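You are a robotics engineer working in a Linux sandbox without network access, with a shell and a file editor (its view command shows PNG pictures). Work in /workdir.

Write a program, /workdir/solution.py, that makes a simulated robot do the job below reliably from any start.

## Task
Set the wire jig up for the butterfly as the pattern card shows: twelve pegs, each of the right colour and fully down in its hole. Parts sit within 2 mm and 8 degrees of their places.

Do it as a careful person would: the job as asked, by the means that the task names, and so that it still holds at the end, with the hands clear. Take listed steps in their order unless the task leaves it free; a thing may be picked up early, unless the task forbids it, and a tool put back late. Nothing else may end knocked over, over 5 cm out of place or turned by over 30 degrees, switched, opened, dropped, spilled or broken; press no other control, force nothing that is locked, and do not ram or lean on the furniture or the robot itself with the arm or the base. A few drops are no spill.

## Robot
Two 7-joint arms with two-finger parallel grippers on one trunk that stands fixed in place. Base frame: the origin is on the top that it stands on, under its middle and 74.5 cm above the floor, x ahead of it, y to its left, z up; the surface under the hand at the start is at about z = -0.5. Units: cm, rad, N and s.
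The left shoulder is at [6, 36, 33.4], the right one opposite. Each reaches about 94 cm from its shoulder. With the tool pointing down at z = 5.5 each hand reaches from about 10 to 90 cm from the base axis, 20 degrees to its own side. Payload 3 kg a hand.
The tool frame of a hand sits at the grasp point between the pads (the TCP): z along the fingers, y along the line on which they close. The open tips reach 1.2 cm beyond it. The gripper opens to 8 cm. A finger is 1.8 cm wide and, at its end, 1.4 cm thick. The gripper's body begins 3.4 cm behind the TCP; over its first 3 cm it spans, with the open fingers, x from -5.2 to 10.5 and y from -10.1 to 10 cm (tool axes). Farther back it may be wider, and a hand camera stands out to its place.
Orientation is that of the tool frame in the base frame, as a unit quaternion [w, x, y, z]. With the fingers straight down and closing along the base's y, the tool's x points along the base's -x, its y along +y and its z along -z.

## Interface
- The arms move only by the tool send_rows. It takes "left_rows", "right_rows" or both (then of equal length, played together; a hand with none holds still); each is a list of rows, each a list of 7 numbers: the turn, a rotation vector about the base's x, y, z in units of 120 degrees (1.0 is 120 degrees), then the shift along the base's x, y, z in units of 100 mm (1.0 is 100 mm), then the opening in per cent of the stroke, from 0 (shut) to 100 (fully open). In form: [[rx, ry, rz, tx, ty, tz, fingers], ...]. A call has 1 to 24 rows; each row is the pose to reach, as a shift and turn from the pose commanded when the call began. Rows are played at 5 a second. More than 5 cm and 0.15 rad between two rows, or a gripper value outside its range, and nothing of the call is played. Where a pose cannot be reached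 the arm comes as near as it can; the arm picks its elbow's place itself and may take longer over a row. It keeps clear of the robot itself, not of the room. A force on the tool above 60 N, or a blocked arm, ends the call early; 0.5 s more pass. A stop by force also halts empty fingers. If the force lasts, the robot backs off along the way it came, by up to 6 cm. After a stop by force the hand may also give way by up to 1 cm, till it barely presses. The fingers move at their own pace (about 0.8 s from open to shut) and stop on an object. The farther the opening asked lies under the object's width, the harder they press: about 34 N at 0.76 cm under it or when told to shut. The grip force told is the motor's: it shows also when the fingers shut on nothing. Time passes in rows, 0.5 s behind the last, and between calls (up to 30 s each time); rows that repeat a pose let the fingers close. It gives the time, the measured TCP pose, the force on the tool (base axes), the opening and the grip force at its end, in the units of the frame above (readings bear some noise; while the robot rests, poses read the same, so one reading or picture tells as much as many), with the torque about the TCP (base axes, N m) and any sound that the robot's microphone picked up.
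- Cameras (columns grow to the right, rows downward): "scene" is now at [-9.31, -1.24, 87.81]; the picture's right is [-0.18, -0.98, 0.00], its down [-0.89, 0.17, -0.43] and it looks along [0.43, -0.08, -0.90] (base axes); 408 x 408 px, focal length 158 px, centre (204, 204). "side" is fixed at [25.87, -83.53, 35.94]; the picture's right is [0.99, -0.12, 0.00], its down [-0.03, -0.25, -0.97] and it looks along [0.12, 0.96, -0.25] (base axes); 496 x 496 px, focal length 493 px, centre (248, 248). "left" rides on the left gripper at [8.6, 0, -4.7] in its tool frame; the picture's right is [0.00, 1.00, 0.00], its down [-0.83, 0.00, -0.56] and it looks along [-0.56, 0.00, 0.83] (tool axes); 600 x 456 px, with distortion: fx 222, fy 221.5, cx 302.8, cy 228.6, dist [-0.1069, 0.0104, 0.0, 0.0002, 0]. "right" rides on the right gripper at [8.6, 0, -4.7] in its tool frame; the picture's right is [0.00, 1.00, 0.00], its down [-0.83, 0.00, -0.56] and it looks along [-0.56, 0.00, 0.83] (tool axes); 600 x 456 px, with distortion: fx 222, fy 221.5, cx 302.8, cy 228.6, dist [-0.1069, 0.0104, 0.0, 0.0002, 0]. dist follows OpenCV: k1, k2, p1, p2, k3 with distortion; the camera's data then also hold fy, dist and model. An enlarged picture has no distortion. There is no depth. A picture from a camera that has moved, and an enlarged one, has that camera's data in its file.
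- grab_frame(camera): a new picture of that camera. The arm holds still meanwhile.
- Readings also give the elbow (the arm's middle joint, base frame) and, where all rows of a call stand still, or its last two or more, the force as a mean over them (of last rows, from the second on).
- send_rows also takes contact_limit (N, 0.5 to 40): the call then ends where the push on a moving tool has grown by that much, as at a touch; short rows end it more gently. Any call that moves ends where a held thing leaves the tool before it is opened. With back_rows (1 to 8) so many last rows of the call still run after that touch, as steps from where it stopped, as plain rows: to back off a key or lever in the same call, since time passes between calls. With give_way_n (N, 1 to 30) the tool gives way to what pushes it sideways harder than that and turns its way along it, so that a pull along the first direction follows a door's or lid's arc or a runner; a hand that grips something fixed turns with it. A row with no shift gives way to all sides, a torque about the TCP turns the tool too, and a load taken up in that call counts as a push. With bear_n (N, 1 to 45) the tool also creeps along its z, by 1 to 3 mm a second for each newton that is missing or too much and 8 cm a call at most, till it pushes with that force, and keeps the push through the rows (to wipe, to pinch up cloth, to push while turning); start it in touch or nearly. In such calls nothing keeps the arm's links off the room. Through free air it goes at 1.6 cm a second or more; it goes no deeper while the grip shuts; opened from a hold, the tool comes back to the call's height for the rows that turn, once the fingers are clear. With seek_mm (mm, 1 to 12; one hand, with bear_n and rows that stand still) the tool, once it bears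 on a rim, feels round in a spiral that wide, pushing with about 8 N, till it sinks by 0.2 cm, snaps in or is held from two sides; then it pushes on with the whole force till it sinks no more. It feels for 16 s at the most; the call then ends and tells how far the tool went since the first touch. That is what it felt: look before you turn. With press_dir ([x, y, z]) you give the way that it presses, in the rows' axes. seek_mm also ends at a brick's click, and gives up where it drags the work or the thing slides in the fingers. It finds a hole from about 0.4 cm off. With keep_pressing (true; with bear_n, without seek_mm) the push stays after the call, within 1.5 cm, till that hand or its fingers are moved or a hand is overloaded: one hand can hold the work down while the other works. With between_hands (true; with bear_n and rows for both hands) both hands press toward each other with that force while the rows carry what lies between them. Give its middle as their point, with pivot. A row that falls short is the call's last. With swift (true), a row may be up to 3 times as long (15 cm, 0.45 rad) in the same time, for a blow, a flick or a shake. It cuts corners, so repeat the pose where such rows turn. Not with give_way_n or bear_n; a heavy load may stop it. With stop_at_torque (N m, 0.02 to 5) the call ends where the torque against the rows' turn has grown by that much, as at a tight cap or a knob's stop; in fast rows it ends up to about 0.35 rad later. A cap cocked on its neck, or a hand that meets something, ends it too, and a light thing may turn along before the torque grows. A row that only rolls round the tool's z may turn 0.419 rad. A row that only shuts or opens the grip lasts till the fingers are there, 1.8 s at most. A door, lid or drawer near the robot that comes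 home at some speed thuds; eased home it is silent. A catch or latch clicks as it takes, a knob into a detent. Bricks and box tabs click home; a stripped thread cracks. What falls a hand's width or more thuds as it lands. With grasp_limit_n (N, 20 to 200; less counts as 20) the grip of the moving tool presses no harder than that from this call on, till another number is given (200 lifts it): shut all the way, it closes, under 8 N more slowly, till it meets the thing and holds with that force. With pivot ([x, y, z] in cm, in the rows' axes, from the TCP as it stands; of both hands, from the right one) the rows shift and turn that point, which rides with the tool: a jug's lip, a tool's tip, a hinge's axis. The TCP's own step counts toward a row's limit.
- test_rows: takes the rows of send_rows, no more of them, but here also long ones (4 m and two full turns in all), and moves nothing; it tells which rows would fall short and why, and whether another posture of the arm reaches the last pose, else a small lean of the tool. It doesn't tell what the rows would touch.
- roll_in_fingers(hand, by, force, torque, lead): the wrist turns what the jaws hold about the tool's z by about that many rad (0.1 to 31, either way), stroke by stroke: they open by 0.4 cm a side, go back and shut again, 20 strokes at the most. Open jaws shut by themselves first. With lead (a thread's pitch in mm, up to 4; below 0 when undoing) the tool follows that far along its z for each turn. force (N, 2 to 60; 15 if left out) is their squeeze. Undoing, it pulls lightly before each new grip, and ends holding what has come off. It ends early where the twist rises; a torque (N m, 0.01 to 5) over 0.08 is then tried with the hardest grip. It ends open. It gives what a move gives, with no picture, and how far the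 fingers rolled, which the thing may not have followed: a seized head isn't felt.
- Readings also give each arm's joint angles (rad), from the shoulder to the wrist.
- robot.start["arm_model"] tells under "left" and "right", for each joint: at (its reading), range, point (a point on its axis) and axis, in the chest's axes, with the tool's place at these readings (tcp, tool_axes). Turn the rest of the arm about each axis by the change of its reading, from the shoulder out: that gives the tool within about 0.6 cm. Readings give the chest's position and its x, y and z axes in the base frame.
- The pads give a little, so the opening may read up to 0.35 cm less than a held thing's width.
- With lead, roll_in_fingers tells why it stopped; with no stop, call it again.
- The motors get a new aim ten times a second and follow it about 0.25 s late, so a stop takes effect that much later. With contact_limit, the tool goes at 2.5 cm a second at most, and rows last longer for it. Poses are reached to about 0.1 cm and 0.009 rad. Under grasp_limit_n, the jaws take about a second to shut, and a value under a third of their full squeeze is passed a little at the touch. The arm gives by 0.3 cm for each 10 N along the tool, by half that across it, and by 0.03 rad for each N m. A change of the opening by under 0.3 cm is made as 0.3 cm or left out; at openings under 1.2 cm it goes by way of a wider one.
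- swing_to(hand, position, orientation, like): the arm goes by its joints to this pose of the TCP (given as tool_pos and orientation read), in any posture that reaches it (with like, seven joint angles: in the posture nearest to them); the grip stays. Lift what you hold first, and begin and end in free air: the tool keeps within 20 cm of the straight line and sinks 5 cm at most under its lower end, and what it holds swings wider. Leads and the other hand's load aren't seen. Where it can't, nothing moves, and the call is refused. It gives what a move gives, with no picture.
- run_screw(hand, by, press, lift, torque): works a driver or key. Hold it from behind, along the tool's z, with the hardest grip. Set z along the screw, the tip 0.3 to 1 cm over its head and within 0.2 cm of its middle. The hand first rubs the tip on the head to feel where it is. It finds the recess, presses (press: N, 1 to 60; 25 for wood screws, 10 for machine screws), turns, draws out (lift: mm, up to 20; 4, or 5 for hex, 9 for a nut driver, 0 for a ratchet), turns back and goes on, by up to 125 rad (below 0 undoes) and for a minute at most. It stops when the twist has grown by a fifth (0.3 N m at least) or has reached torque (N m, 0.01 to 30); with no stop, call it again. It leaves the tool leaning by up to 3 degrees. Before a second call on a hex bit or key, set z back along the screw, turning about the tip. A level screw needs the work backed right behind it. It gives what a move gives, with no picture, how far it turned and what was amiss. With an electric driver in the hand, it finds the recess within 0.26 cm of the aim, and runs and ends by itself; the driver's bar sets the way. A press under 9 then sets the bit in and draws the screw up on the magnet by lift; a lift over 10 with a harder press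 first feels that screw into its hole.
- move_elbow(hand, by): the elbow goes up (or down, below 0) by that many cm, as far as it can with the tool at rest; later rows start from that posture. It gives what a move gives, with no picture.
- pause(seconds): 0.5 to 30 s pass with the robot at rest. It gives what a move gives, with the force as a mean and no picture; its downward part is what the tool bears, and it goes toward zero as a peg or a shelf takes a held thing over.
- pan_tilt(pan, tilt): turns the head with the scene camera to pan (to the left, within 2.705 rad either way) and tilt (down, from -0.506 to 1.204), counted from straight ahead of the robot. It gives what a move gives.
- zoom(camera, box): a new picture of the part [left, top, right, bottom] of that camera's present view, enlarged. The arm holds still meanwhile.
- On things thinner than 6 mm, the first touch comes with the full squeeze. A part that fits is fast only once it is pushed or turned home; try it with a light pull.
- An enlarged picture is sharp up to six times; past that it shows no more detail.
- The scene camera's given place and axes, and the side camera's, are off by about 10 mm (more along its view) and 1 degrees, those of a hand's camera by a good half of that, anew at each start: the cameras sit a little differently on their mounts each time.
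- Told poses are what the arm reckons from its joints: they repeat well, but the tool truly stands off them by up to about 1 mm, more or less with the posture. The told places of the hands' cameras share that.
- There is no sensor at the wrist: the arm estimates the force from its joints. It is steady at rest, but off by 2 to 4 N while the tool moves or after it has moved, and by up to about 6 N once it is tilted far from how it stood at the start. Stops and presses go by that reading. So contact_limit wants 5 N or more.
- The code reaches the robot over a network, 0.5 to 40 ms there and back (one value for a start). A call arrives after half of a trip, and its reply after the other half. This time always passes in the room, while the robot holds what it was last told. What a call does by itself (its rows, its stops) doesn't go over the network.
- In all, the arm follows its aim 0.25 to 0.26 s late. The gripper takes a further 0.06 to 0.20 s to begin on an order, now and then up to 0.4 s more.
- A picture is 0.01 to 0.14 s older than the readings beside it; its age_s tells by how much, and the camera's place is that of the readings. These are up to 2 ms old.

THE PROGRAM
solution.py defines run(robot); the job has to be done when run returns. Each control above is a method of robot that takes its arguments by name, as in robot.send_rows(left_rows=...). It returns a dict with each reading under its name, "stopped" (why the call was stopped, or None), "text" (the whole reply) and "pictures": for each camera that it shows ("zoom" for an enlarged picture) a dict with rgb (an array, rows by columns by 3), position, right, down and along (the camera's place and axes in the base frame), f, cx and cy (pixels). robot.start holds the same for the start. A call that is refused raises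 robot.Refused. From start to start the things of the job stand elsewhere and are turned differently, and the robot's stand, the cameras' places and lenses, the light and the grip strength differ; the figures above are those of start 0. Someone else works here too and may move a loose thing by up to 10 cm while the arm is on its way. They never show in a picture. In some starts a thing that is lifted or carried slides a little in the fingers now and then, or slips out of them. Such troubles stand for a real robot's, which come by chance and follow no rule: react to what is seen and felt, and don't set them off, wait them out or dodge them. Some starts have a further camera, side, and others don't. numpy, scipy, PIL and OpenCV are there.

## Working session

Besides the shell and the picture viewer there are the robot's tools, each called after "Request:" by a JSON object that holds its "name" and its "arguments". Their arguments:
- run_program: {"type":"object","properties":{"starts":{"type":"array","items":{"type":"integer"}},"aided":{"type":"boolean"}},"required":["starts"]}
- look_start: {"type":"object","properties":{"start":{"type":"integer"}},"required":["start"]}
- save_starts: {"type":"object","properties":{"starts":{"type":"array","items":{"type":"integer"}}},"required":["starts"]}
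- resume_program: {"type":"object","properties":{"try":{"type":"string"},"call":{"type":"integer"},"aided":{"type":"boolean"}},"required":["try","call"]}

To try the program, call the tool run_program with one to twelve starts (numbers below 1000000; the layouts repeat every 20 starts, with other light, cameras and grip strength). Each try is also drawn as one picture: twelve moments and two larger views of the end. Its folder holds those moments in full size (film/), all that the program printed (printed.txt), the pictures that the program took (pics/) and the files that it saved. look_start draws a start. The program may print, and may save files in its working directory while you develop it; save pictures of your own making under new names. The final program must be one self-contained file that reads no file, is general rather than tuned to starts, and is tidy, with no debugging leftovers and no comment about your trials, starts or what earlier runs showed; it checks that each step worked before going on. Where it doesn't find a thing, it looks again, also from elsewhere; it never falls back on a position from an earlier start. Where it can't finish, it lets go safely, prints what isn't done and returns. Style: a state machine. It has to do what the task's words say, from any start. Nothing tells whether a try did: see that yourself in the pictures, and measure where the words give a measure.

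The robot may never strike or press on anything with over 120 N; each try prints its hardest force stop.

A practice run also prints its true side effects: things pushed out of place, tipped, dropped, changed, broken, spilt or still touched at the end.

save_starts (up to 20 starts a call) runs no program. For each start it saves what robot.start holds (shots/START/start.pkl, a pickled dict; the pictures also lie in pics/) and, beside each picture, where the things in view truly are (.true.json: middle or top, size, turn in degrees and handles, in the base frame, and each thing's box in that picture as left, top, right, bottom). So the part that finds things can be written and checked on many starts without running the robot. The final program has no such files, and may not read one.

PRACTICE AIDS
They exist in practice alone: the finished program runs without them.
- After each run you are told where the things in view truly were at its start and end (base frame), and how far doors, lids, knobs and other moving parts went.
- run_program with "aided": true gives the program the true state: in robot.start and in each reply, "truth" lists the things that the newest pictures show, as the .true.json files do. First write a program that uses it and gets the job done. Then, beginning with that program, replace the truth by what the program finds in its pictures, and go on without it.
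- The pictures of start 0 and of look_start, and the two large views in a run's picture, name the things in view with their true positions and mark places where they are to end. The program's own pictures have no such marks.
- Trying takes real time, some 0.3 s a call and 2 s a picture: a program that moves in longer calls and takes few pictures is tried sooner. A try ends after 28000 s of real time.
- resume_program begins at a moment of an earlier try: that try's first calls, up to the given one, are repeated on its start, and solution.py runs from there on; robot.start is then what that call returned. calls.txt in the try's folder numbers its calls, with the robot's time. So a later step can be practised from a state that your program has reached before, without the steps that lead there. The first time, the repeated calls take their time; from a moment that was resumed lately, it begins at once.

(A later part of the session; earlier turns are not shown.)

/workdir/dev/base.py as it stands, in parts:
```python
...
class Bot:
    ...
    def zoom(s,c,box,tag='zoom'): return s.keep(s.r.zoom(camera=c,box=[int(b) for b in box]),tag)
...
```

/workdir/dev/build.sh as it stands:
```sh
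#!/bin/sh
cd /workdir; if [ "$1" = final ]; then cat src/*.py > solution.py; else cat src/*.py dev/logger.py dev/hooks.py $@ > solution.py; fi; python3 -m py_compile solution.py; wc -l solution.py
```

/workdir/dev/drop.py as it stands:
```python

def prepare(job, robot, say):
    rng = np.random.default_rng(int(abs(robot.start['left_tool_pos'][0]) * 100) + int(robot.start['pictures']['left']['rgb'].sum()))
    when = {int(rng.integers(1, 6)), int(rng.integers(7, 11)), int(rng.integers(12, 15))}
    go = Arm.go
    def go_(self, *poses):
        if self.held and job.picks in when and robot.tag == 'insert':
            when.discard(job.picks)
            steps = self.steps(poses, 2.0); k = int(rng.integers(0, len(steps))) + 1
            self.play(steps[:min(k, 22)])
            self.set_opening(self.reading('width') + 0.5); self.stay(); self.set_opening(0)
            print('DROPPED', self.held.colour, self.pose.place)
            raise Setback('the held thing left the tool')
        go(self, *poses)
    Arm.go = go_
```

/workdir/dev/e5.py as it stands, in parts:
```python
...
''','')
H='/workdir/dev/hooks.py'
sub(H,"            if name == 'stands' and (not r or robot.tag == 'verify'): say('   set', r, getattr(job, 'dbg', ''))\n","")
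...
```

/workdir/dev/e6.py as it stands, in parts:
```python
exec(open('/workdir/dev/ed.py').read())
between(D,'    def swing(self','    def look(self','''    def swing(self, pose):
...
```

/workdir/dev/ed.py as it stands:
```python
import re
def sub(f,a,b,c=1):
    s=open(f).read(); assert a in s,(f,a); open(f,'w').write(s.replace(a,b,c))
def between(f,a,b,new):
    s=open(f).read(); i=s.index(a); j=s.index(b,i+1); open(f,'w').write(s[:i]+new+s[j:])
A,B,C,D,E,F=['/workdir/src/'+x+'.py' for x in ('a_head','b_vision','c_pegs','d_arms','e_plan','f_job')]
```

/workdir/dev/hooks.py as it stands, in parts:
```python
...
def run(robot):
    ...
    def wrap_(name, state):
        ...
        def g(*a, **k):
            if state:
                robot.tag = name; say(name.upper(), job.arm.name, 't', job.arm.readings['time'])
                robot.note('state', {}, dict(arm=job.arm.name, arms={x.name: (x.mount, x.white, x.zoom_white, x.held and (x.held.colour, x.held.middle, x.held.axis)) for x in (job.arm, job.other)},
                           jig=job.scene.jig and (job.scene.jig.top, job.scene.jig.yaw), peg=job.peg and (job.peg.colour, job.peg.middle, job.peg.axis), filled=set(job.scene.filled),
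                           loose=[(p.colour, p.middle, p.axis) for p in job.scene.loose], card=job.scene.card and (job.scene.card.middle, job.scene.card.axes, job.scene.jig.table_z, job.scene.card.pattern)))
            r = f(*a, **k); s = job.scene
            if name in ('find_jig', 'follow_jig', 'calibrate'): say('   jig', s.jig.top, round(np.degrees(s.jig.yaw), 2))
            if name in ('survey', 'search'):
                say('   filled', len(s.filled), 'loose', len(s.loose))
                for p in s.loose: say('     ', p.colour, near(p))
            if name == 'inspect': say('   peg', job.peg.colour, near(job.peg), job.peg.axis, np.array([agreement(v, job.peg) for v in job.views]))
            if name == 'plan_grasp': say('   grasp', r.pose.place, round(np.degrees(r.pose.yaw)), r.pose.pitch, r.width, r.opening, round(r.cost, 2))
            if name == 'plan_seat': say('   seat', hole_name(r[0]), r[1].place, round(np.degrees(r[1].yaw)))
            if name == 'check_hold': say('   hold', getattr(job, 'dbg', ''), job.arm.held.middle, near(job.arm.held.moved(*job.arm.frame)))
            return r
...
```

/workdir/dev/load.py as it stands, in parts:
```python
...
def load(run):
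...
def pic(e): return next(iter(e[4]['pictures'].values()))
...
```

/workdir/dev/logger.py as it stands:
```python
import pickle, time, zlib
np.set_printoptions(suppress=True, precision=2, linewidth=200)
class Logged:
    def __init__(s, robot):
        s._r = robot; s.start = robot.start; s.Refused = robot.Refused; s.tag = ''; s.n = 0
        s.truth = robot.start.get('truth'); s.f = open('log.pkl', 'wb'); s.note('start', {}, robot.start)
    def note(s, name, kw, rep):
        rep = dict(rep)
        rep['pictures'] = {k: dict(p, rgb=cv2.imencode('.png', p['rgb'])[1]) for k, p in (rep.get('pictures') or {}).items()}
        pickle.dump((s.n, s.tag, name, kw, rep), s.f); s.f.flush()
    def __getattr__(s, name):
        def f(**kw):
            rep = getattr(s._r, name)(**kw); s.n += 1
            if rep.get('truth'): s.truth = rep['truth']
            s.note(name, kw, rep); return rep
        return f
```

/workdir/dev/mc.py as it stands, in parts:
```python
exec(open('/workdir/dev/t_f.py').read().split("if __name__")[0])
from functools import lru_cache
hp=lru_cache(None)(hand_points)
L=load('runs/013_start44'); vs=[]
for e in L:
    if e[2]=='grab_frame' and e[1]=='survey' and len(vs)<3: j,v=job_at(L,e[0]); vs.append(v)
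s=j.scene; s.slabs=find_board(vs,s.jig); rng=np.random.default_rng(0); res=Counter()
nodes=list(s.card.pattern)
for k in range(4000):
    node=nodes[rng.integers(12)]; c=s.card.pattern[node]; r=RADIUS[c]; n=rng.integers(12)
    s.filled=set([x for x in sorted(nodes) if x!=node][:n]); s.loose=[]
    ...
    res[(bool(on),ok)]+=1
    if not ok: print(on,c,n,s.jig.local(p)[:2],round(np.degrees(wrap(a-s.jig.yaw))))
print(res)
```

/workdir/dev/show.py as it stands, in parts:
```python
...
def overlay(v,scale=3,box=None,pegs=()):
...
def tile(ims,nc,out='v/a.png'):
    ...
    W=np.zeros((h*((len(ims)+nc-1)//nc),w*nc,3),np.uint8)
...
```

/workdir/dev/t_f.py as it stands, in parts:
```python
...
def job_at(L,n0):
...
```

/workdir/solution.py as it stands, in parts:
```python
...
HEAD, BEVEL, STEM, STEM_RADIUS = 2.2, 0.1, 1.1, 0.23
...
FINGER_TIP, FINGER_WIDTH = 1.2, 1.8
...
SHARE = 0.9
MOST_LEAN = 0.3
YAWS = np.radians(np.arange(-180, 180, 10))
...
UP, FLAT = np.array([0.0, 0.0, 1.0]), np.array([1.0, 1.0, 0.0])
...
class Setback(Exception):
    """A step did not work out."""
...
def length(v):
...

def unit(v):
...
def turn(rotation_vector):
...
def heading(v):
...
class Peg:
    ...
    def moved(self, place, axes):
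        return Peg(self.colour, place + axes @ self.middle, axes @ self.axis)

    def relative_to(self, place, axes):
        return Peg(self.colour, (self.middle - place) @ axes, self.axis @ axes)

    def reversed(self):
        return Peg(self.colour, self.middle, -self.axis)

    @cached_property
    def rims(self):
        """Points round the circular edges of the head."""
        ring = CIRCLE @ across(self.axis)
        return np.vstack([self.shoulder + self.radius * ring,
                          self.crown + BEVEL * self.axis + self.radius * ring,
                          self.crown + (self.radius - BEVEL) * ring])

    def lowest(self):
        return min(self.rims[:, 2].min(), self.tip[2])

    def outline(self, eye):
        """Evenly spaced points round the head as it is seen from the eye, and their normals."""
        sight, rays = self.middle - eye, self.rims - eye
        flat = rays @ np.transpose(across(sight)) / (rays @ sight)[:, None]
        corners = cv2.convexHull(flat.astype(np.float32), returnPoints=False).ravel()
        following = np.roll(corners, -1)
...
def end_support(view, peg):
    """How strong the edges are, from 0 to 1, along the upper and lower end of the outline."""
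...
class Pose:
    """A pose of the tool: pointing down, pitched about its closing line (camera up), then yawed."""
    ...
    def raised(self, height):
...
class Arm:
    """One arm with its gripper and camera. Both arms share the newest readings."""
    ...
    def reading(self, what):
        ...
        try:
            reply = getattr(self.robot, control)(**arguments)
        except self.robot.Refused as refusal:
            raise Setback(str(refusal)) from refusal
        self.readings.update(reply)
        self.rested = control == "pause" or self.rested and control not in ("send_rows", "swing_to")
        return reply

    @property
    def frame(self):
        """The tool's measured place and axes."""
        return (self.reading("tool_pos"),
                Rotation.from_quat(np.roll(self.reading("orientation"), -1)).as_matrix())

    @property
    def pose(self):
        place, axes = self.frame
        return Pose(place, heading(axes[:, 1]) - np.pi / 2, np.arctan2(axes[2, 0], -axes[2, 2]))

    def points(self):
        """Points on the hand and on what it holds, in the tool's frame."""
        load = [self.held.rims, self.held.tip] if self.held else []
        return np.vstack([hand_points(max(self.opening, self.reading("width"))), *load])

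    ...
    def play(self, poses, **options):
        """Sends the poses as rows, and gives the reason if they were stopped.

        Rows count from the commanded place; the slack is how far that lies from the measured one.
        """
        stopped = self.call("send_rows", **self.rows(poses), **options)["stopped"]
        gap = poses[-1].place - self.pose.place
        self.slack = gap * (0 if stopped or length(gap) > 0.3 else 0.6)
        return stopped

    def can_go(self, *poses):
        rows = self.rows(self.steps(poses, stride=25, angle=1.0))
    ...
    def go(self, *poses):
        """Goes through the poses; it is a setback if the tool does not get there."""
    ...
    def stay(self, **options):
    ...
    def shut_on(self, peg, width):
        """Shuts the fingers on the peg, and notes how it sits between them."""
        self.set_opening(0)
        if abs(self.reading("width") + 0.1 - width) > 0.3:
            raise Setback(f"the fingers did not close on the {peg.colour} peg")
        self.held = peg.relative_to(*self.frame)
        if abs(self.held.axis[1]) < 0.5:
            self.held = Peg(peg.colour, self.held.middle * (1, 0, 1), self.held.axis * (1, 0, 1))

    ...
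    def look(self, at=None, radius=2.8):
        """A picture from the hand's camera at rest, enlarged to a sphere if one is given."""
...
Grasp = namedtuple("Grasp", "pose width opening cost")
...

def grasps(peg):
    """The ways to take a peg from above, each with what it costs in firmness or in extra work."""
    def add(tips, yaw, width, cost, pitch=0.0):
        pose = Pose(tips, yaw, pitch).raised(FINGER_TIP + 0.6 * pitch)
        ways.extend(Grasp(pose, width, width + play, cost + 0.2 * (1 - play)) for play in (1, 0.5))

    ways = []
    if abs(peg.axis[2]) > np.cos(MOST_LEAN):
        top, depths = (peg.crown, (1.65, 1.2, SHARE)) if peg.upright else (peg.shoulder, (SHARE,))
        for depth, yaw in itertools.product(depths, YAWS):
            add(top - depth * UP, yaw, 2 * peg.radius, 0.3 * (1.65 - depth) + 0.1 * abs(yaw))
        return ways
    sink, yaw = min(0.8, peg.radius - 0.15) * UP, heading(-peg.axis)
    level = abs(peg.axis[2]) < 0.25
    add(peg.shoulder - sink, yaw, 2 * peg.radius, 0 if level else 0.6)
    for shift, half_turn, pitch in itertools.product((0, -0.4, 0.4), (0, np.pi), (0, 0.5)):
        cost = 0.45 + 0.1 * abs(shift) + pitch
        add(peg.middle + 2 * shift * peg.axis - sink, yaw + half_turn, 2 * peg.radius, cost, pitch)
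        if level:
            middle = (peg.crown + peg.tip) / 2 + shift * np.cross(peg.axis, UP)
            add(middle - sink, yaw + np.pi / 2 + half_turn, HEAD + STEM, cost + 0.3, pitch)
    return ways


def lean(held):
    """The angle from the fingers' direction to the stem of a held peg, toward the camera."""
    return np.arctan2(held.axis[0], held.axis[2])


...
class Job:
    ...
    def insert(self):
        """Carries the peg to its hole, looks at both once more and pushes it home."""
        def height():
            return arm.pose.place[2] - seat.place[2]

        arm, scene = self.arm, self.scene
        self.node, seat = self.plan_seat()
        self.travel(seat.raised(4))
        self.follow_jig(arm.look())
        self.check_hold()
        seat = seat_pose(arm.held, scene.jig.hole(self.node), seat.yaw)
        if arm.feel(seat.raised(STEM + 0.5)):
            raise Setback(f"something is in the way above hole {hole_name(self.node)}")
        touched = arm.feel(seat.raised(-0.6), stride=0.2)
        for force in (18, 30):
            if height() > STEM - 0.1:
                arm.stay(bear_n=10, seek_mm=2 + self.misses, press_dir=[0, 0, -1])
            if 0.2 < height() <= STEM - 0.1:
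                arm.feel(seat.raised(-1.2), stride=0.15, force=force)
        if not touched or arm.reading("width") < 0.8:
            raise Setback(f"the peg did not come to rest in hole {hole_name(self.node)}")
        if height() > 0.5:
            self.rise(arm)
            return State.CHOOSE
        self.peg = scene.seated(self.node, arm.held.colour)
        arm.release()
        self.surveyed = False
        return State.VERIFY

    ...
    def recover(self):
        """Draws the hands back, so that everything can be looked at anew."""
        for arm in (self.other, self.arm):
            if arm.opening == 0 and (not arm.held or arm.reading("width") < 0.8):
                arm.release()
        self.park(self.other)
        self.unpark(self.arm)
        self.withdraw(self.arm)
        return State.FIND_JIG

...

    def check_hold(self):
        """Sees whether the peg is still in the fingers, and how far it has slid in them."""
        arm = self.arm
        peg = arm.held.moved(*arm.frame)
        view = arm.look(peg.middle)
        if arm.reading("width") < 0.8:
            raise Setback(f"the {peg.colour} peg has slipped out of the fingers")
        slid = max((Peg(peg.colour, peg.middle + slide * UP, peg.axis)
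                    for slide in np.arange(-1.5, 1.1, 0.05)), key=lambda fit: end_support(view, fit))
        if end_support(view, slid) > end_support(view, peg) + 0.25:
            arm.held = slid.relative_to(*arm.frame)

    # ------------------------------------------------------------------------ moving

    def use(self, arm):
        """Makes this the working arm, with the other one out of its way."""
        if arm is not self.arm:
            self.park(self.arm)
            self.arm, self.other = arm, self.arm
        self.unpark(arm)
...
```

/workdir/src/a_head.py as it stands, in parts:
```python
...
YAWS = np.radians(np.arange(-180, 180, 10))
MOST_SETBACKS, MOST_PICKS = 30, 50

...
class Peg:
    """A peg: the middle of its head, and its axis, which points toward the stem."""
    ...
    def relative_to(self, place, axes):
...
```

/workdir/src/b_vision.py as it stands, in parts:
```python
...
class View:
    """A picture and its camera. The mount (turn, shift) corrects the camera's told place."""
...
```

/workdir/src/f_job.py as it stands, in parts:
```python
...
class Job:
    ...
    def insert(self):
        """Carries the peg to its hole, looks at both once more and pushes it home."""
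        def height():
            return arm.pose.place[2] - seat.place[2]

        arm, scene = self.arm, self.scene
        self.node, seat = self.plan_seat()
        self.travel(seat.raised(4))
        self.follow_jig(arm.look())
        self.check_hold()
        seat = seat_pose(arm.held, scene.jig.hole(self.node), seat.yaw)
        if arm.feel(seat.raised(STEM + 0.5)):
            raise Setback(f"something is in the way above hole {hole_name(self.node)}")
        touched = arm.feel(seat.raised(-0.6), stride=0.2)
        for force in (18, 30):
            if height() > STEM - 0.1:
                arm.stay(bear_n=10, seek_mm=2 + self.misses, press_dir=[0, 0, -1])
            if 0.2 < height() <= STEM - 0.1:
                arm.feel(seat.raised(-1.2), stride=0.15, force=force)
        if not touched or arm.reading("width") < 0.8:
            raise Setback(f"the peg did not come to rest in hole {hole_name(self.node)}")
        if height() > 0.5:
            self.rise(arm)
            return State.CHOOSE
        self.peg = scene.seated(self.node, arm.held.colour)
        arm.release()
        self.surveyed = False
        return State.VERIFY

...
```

```bash
cd /workdir && cat > dev/e7.py <<'E'
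exec(open('/workdir/dev/ed.py').read())
between(E,'def grasps(peg)','def lean(','''def grasps(peg):
    """The ways to take a peg from above, each with what it costs in firmness or in extra work."""
    def add(tips, yaw, width, cost, pitch=0.0):
        pose = Pose(tips, yaw, pitch).raised(FINGER_TIP + 0.6 * pitch)
        ways.extend(Grasp(pose, width, round(width + play, 1), cost + 0.2 * (1 - play))
                    for play in (1, 0.5))

    ways = []
    if abs(peg.axis[2]) > np.cos(MOST_LEAN):
        top, depths = (peg.crown, (1.65, 1.2, SHARE)) if peg.upright else (peg.shoulder, (SHARE,))
        for depth, yaw in itertools.product(depths, YAWS):
            add(top - depth * UP, yaw, 2 * peg.radius, 0.3 * (1.65 - depth) + 0.1 * abs(yaw))
        return ways
    sink, along = min(0.8, peg.radius - 0.15) * UP, heading(-peg.axis)
    add(peg.shoulder - sink, along, 2 * peg.radius, 0 if abs(peg.axis[2]) < 0.25 else 0.6)
    for skew, shift in itertools.product(YAWS, (0, -0.35, 0.35, -0.65, 0.65)):
        axes = turn((along + skew) * UP)
        x, y, _ = ((peg.profile - peg.middle) @ axes).T
        between = y[np.abs(x - shift) < FINGER_WIDTH / 2]
        tips = peg.middle - sink + axes @ (shift, (between.min() + between.max()) / 2, 0)
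        cost = 0.45 + 0.4 * abs(shift) + 0.3 * abs(np.sin(skew)) + 0.5 * abs(np.sin(2 * skew))
        for pitch in (0, 0.5):
            add(tips, along + skew, np.ptp(between), cost + pitch, pitch)
    return ways


''')
sub(A,'''    def lowest(self):''','''    @cached_property
    def profile(self):
        """Points along both sides of a lying peg, from its crown to its tip."""
        along = np.arange(0, HEAD + STEM + 0.05, 0.1)[:, None, None]
        radii = np.where(along < HEAD + 0.05, self.radius, STEM_RADIUS)
        aside = np.outer(np.linspace(-1, 1, 11), unit(np.cross(self.axis, UP)))
        return (self.crown + along * self.axis + radii * aside).reshape(-1, 3)

    def lowest(self):''')
sub(A,'"""Points along both sides of a lying peg, from its crown to its tip."""','"""Points that fill the shape of a lying peg as seen from above."""')
sub(D,'''        if abs(self.reading("width") + 0.1 - width) > 0.3:''','''        if not min(2 * peg.radius, width) - 0.4 < self.reading("width") < width + 0.2:''')
between(F,'    def check_hold','    # ---','''    def check_hold(self):
        """Sees whether the peg is still in the fingers, and how it has slid or turned in them."""
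        def slipped(slide, tilt):
            return arm.held.moved(slide * UP @ axes, turn([0, tilt, 0]))

        def merit(slip):
            return (end_support(view, slipped(*slip).moved(place, axes))
                    - 0.25 * any(slip) - 0.1 * bool(slip[1]))

        arm = self.arm
        place, axes = arm.frame
        view = arm.look(arm.held.moved(place, axes).middle)
        if arm.empty:
            raise Setback(f"the {arm.held.colour} peg has slipped out of the fingers")
        if merit((0, 0)) < 0.75:
            slips = itertools.product(np.arange(-30, 22) / 20, np.arange(-6, 7) / 10)
            arm.held = slipped(*max(slips, key=merit))

''')
sub(F,'''if not touched or arm.reading("width") < 0.8:''','''if not touched or arm.empty:''')
sub(F,'''(not arm.held or arm.reading("width") < 0.8)''','''(not arm.held or arm.empty)''')
sub(D,'''    def points(self):''','''    @property
    def empty(self):
        """Whether the fingers are too close together for any peg."""
        return self.reading("width") < 0.8

    def points(self):''')
sub(F,'''            if height() > STEM - 0.1:
                arm.stay(bear_n=10, seek_mm=2 + self.misses, press_dir=[0, 0, -1])''','''            if height() > STEM - 0.1 and self.misses > 1:
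                arm.stay(bear_n=10, seek_mm=4, press_dir=[0, 0, -1])''')
sub(D,'''        self.slack = gap * (0 if stopped or length(gap) > 0.3 else 0.6)
''','''        self.slack = gap * (0 if stopped or length(gap) > 0.3 else 0.6)
        if self.held and self.empty:
            raise Setback(f"the {self.held.colour} peg has slipped out of the fingers")
''')
sub(F,'''        if arm.empty:
            raise Setback(f"the {arm.held.colour} peg has slipped out of the fingers")
''','')
sub(F,'"""Sees whether the peg is still in the fingers, and how it has slid or turned in them."""','"""Sees whether the peg has slid or turned in the fingers, and how far."""')
E
python3 dev/e7.py; time python3 dev/mc.py
cat > dev/x1.py <<'E'
def run(robot):
    robot=Logged(robot)
    rd=dict(robot.start); arm=min((Arm(robot,n,rd) for n in('left','right')),key=lambda a:a.pose.place[2]); arm.opening=0
    arm.go(arm.pose.raised(2.3)); robot.pause(seconds=.5)
    robot.zoom(camera='left',box=BOX)
E
python3 - <<'E'
import pickle
with open('/workdir/runs/015_start69/log.pkl','rb') as f:
    while True:
        e=pickle.load(f)
        if e[0]==419: open('/workdir/dev/x1.py','a').write(f"BOX={e[3]['box']}\n"); break
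E
cat src/*.py dev/logger.py dev/x1.py > solution.py
```

```text
Counter({(False, True): 60, (True, True): 60})
real	0m8.652s
user	0m8.786s
sys	0m0.113s
```

Request:
{"name": "resume_program", "arguments": {"try": "015_start69", "call": 420, "aided": true}}

```text
start 69: the program ran to its end; ended at 354 s after 3 calls; force stops 0; side effects: jig yellow1 is still touched; picture: runs/016_start69/film.png
truly, at the start (base frame, cm): wire jig middle [33.9, -6.5, 1.2], turned -92.0 degrees; blue jig peg middle [28.1, 5.9, 1.5], turned -1.0 degrees; blue jig peg middle [32.7, -22.1, 2.5], turned -91.0 degrees; red jig peg middle [33.1, 10.1, 2.5], turned -91.0 degrees; red jig peg middle [32.7, -26.9, 2.5], turned -91.0 degrees; green jig peg middle [37.9, 10.0, 2.5], turned -91.0 degrees; green jig peg middle [37.5, -27.0, 2.5], turned -91.0 degrees; green jig peg middle [28.4, 14.9, 2.5], turned -91.0 degrees; green jig peg middle [27.9, -22.1, 2.5], turned -91.0 degrees; yellow jig peg middle [38.0, 14.8, 2.5], turned -91.0 degrees; yellow jig peg middle [27.9, -26.9, 2.5], turned -91.0 degrees; yellow jig peg middle [33.2, 14.9, 2.5], turned -91.0 degrees; yellow jig peg middle [37.5, -22.2, 2.5], turned -91.0 degrees; pattern card middle [57.6, 4.3, 12.8], turned -87.0 degrees; peg block middle [32.7, -24.5, 1.1], turned -91.0 degrees; peg block middle [33.1, 12.5, 1.1], turned -91.0 degrees
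truly, at the end (base frame, cm): wire jig middle [33.9, -6.5, 1.2], turned -92.0 degrees; blue jig peg middle [37.7, -12.7, 2.7], turned -102.0 degrees; blue jig peg middle [32.7, -22.1, 2.5], turned -91.0 degrees; red jig peg middle [30.1, -2.4, 2.7], turned -91.0 degrees; red jig peg middle [32.7, -26.9, 2.5], turned -91.0 degrees; green jig peg middle [35.9, -6.6, 2.7], turned -90.0 degrees; green jig peg middle [37.5, -27.0, 2.5], turned -91.0 degrees; green jig peg middle [34.2, 1.5, 2.7], turned -91.0 degrees; green jig peg middle [27.9, -22.1, 2.5], turned -91.0 degrees; yellow jig peg middle [40.0, -4.8, 2.7], turned -90.0 degrees; yellow jig peg middle [40.4, -8.8, 5.7], turned -12.0 degrees; yellow jig peg middle [36.4, 6.1, 0.9], turned -102.0 degrees; yellow jig peg middle [37.5, -22.2, 2.5], turned -91.0 degrees; wire jig board middle [31.9, -6.0, -0.1], turned -91.0 degrees; peg block middle [32.7, -24.5, 1.1], turned -91.0 degrees; pattern card middle [57.6, 4.3, 12.8], turned -87.0 degrees
```

```bash
cd /workdir && cat > dev/t_ch.py <<'E'
exec(open('/workdir/dev/t_f.py').read().split("if __name__")[0])
def test(j,v,T,tag):
    h=j.arm.held; j.arm.look=lambda *a:v; t0=time.time(); s0=end_support(v,h.moved(*j.arm.frame)); j.check_hold(); p=j.arm.held.moved(*j.arm.frame); c=p.middle+p.axis*STEM/2
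    t=min((t for t in T if 'jig peg' in t['name']),key=lambda t:length(c-t['centre']))
    if s0<0.75 or length(c-t['centre'])>0.22: print(tag,p.colour,round(s0,2),round(end_support(v,p),2),'shift',j.arm.held.middle-h.middle,'err',c-t['centre'],'tilt',round(np.degrees(p.tilt)),t['tilt'],round(time.time()-t0,2))
    return p
L=load('runs/015_start69'); j,v=job_at(L,419); M=load('runs/016_start69'); j.arm.readings.update(M[2][4]); v=View(pic(M[3]),j.arm.mount,j.arm.zoom_white)
p=test(j,v,M[3][4]['truth'],'tilted'); tile([overlay(v,1,None,[p])],1)
for run in sys.argv[1:]:
    L=load(run)
    for e in L:
        if e[2]=='zoom' and e[1] in('insert','hand_over'):
            j,v=job_at(L,e[0]); test(j,v,e[4]['truth'],f'{run[5:]} {e[0]} {e[1]}')
E
python3 dev/t_ch.py runs/015* runs/012* runs/011_start8
```

```text
tilted yellow 0.31 0.96 shift [-0.19  0.    0.52] err [-0.23 -0.04  0.38] tilt 18 24 0.23
015_start65 380 hand_over green 0.51 0.87 shift [ 0.    0.   -0.05] err [-0.03  0.04 -0.09] tilt 90 90 0.23
015_start65 383 hand_over green 0.74 0.74 shift [0. 0. 0.] err [ 0.05 -0.02 -0.09] tilt 90 90 0.22
015_start65 396 insert green 0.69 0.96 shift [ 0.   -0.    0.05] err [ 0.05 -0.03  0.03] tilt 0 1 0.22
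015_start69 120 insert green 0.58 0.94 shift [ 0.  -0.  -0.1] err [-0.06  0.04  0.13] tilt 0 0 0.22
015_start69 316 hand_over blue 0.73 0.73 shift [0. 0. 0.] err [0.03 0.07 0.08] tilt 90 90 0.22
015_start69 329 insert blue 0.42 0.99 shift [-0.  -0.   0.1] err [-0.03 -0.01  0.05] tilt 0 1 0.24
015_start69 497 insert yellow 0.49 0.97 shift [-0.    0.   -0.15] err [-0.01  0.03  0.18] tilt 0 0 0.24
015_start69 628 insert yellow 0.57 0.95 shift [ 0.   -0.    0.15] err [ 0.05  0.01 -0.11] tilt 0 0 0.22
015_start70 190 insert yellow 0.51 0.99 shift [0.  0.  0.1] err [-0.    0.02 -0.05] tilt 0 0 0.22
015_start70 277 insert yellow 0.67 0.95 shift [-0.   -0.    0.05] err [ 0.02 -0.03  0.  ] tilt 0 0 0.22
015_start70 523 insert red 0.61 1.0 shift [-0.   -0.    0.15] err [0.04 0.01 0.1 ] tilt 0 0 0.22
015_start72 254 insert yellow 0.73 0.73 shift [0. 0. 0.] err [-0.07  0.01  0.02] tilt 0 1 0.24
015_start72 299 insert red 0.32 0.97 shift [-0.    0.    0.95] err [ 0.09 -0.    0.01] tilt 0 1 0.24
015_start72 547 insert yellow 0.3 0.99 shift [-0.    0.   -0.15] err [0.12 0.05 0.1 ] tilt 0 0 0.23
015_start72 813 insert yellow 0.72 0.72 shift [0. 0. 0.] err [ 0.06 -0.05  0.2 ] tilt 0 0 0.23
015_start73 859 insert green 0.19 0.97 shift [-0.    0.   -0.15] err [ 0.11 -0.02  0.03] tilt 0 0 0.22
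012_start14 305 insert red 0.72 0.99 shift [-0.   -0.   -0.05] err [-0.01 -0.01 -0.05] tilt 0 0 0.23
012_start19 486 insert red 0.68 0.98 shift [-0.   0.  -0.1] err [ 0.04 -0.    0.02] tilt 0 0 0.23
012_start3 290 hand_over blue 0.37 0.97 shift [-0.   0.  -0.1] err [ 0.02 -0.06  0.06] tilt 90 90 0.23
012_start3 293 hand_over blue 0.59 0.96 shift [-0.   0.  -0.1] err [-0.01  0.01  0.08] tilt 90 90 0.23
012_start8 255 insert green 0.6 0.97 shift [0.  0.  0.1] err [ 0.03 -0.02  0.03] tilt 0 0 0.23
012_start8 577 insert yellow 0.75 0.75 shift [0. 0. 0.] err [-0.03 -0.06  0.1 ] tilt 0 0 0.23
011_start8 307 insert green 0.66 0.96 shift [ 0.  -0.  -0.1] err [-0.05 -0.05  0.07] tilt 0 0 0.22
011_start8 369 insert blue 0.16 1.0 shift [-0.    0.    0.45] err [ 0.   -0.05  0.13] tilt 0 0 0.22
011_start8 462 hand_over yellow 0.39 0.94 shift [ 0.   -0.    0.25] err [-0.03 -0.03  0.04] tilt 99 90 0.23
011_start8 464 hand_over yellow 0.86 0.86 shift [0. 0. 0.] err [-0.03 -0.03  0.29] tilt 99 90 0.01
011_start8 466 hand_over yellow 0.4 1.0 shift [ 0.  -0.   0.3] err [ 0.   -0.06 -0.03] tilt 99 90 0.23
011_start8 468 hand_over yellow 0.76 0.76 shift [0. 0. 0.] err [-0.01 -0.08  0.27] tilt 99 90 0.01
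011_start8 470 hand_over yellow 0.31 1.0 shift [ 0.   -0.    0.25] err [-0.04 -0.02  0.02] tilt 99 90 0.23
011_start8 482 insert yellow 0.76 0.76 shift [0. 0. 0.] err [ 0.21 -0.1  -0.04] tilt 0 9 0.0
011_start8 502 insert yellow 0.56 0.96 shift [-0.02 -0.    0.15] err [ 0.25 -0.08 -0.24] tilt 0 11 0.22
011_start8 513 insert yellow 0.5 1.0 shift [-0.08 -0.    0.49] err [ 0.45 -0.16 -0.61] tilt 0 23 0.22
011_start8 624 hand_over yellow 0.65 0.65 shift [0. 0. 0.] err [-0.08 -0.12  0.03] tilt 98 90 0.23
011_start8 632 hand_over yellow 0.73 0.73 shift [0. 0. 0.] err [-0.01 -0.17  0.15] tilt 98 91 0.21
011_start8 645 insert yellow 0.59 1.0 shift [ 0.02  0.   -0.15] err [ 0.1  -0.1   0.04] tilt 0 7 0.21
011_start8 937 hand_over yellow 0.51 0.98 shift [ 0.01 -0.    0.61] err [-0.05 -0.03  0.01] tilt 90 90 0.21
011_start8 939 hand_over yellow 0.43 0.86 shift [-0.   -0.    0.55] err [-0.05 -0.04  0.01] tilt 85 90 0.21
011_start8 941 hand_over yellow 0.42 0.92 shift [-0.  -0.   0.6] err [ 0.01 -0.01 -0.02] tilt 85 90 0.21
011_start8 943 hand_over yellow 0.32 0.79 shift [ 0.   -0.    0.55] err [-0.01  0.05  0.05] tilt 85 90 0.21
011_start8 945 hand_over yellow 0.35 0.99 shift [-0.   -0.    0.55] err [-0.01  0.01 -0.02] tilt 85 90 0.21
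```

View /workdir/v/a.png

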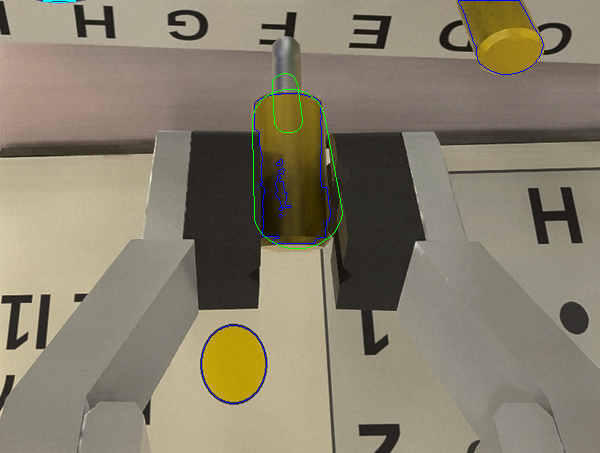

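```bash
cd /workdir && cat > dev/e8.py <<'E'
exec(open('/workdir/dev/ed.py').read())
between(F,'    def check_hold','    # ---','''    def check_hold(self):
        """Follows a slide of the peg in the fingers, and tells whether it sits as is thought."""
        arm = self.arm
        peg = arm.held.moved(*arm.frame)
        view = arm.look(peg.middle)
        slid = max((Peg(peg.colour, peg.middle + slide * UP, peg.axis) for slide in SLIDES),
                   key=lambda fit: end_support(view, fit))
        if end_support(view, slid) > end_support(view, peg) + 0.25:
            arm.held = slid.relative_to(*arm.frame)
        return end_support(view, slid) > 0.88

''')
sub(A,'MOST_SETBACKS,','SLIDES = np.arange(-1.5, 1.1, 0.05)\nMOST_SETBACKS,')
sub(F,'''        self.check_hold()
        seat = seat_pose''','''        may_seek = self.check_hold() and self.misses > 1
        seat = seat_pose''')
sub(F,"if height() > STEM - 0.1 and self.misses > 1:","if height() > STEM - 0.1 and may_seek:")
sub('/workdir/dev/hooks.py',"getattr(job, 'dbg', ''), job.arm.held.middle","r, job.arm.held.middle")
sub('/workdir/dev/t_ch.py',"j.check_hold();","ok=j.check_hold();")
sub('/workdir/dev/t_ch.py',"if s0<0.75 or length(c-t['centre'])>0.22:","if not ok:")
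E
python3 dev/e8.py; python3 dev/t_ch.py runs/015* runs/012*; sed -i 's/when = {.*/when = {int(rng.integers(1, 5)), int(rng.integers(6, 9)), int(rng.integers(10, 13)), int(rng.integers(14, 17))}/' dev/drop.py; dev/build.sh dev/drop.py
```

```text
tilted yellow 0.31 0.66 shift [0.  0.  0.5] err [-0.58 -0.04  0.38] tilt 0 24 0.02
015_start60 680 hand_over green 0.79 0.79 shift [0. 0. 0.] err [-0. -0.  0.] tilt 90 90 0.02
015_start65 380 hand_over green 0.51 0.87 shift [ 0.    0.   -0.05] err [-0.03  0.04 -0.09] tilt 90 90 0.02
015_start65 383 hand_over green 0.74 0.74 shift [0. 0. 0.] err [ 0.05 -0.02 -0.09] tilt 90 90 0.02
015_start65 776 hand_over yellow 0.82 0.82 shift [0. 0. 0.] err [-0.08 -0.04  0.02] tilt 91 91 0.02
015_start70 597 hand_over blue 0.85 0.85 shift [0. 0. 0.] err [ 0.12 -0.17  0.05] tilt 180 180 0.02
015_start70 600 hand_over blue 0.79 0.79 shift [0. 0. 0.] err [ 0.05 -0.18  0.06] tilt 180 180 0.02
015_start70 684 hand_over blue 0.78 0.78 shift [0. 0. 0.] err [-0.06  0.04  0.02] tilt 90 90 0.02
015_start72 531 hand_over yellow 0.81 0.81 shift [0. 0. 0.] err [0.   0.   0.03] tilt 90 90 0.02
015_start73 415 hand_over blue 0.86 0.86 shift [0. 0. 0.] err [ 0.06  0.03 -0.08] tilt 180 180 0.02
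015_start73 725 hand_over blue 0.84 0.84 shift [0. 0. 0.] err [ 0.06 -0.02  0.04] tilt 90 90 0.02
015_start73 728 hand_over blue 0.85 0.85 shift [0. 0. 0.] err [ 0.08 -0.02  0.05] tilt 90 90 0.02
012_start3 255 insert green 0.76 0.76 shift [0. 0. 0.] err [ 0.03 -0.02  0.08] tilt 0 0 0.02
012_start3 505 insert green 0.86 0.86 shift [0. 0. 0.] err [-0.    0.05  0.05] tilt 0 0 0.03
012_start5 651 hand_over blue 0.82 0.82 shift [0. 0. 0.] err [0.02 0.02 0.02] tilt 91 91 0.02
012_start5 654 hand_over blue 0.84 0.84 shift [0. 0. 0.] err [-0.01 -0.   -0.05] tilt 90 90 0.02
012_start8 561 hand_over yellow 0.82 0.82 shift [0. 0. 0.] err [ 0.06 -0.11 -0.15] tilt 90 90 0.02
012_start9 190 insert yellow 0.79 0.79 shift [0. 0. 0.] err [0.02 0.06 0.13] tilt 0 0 0.02
1565 solution.py
```

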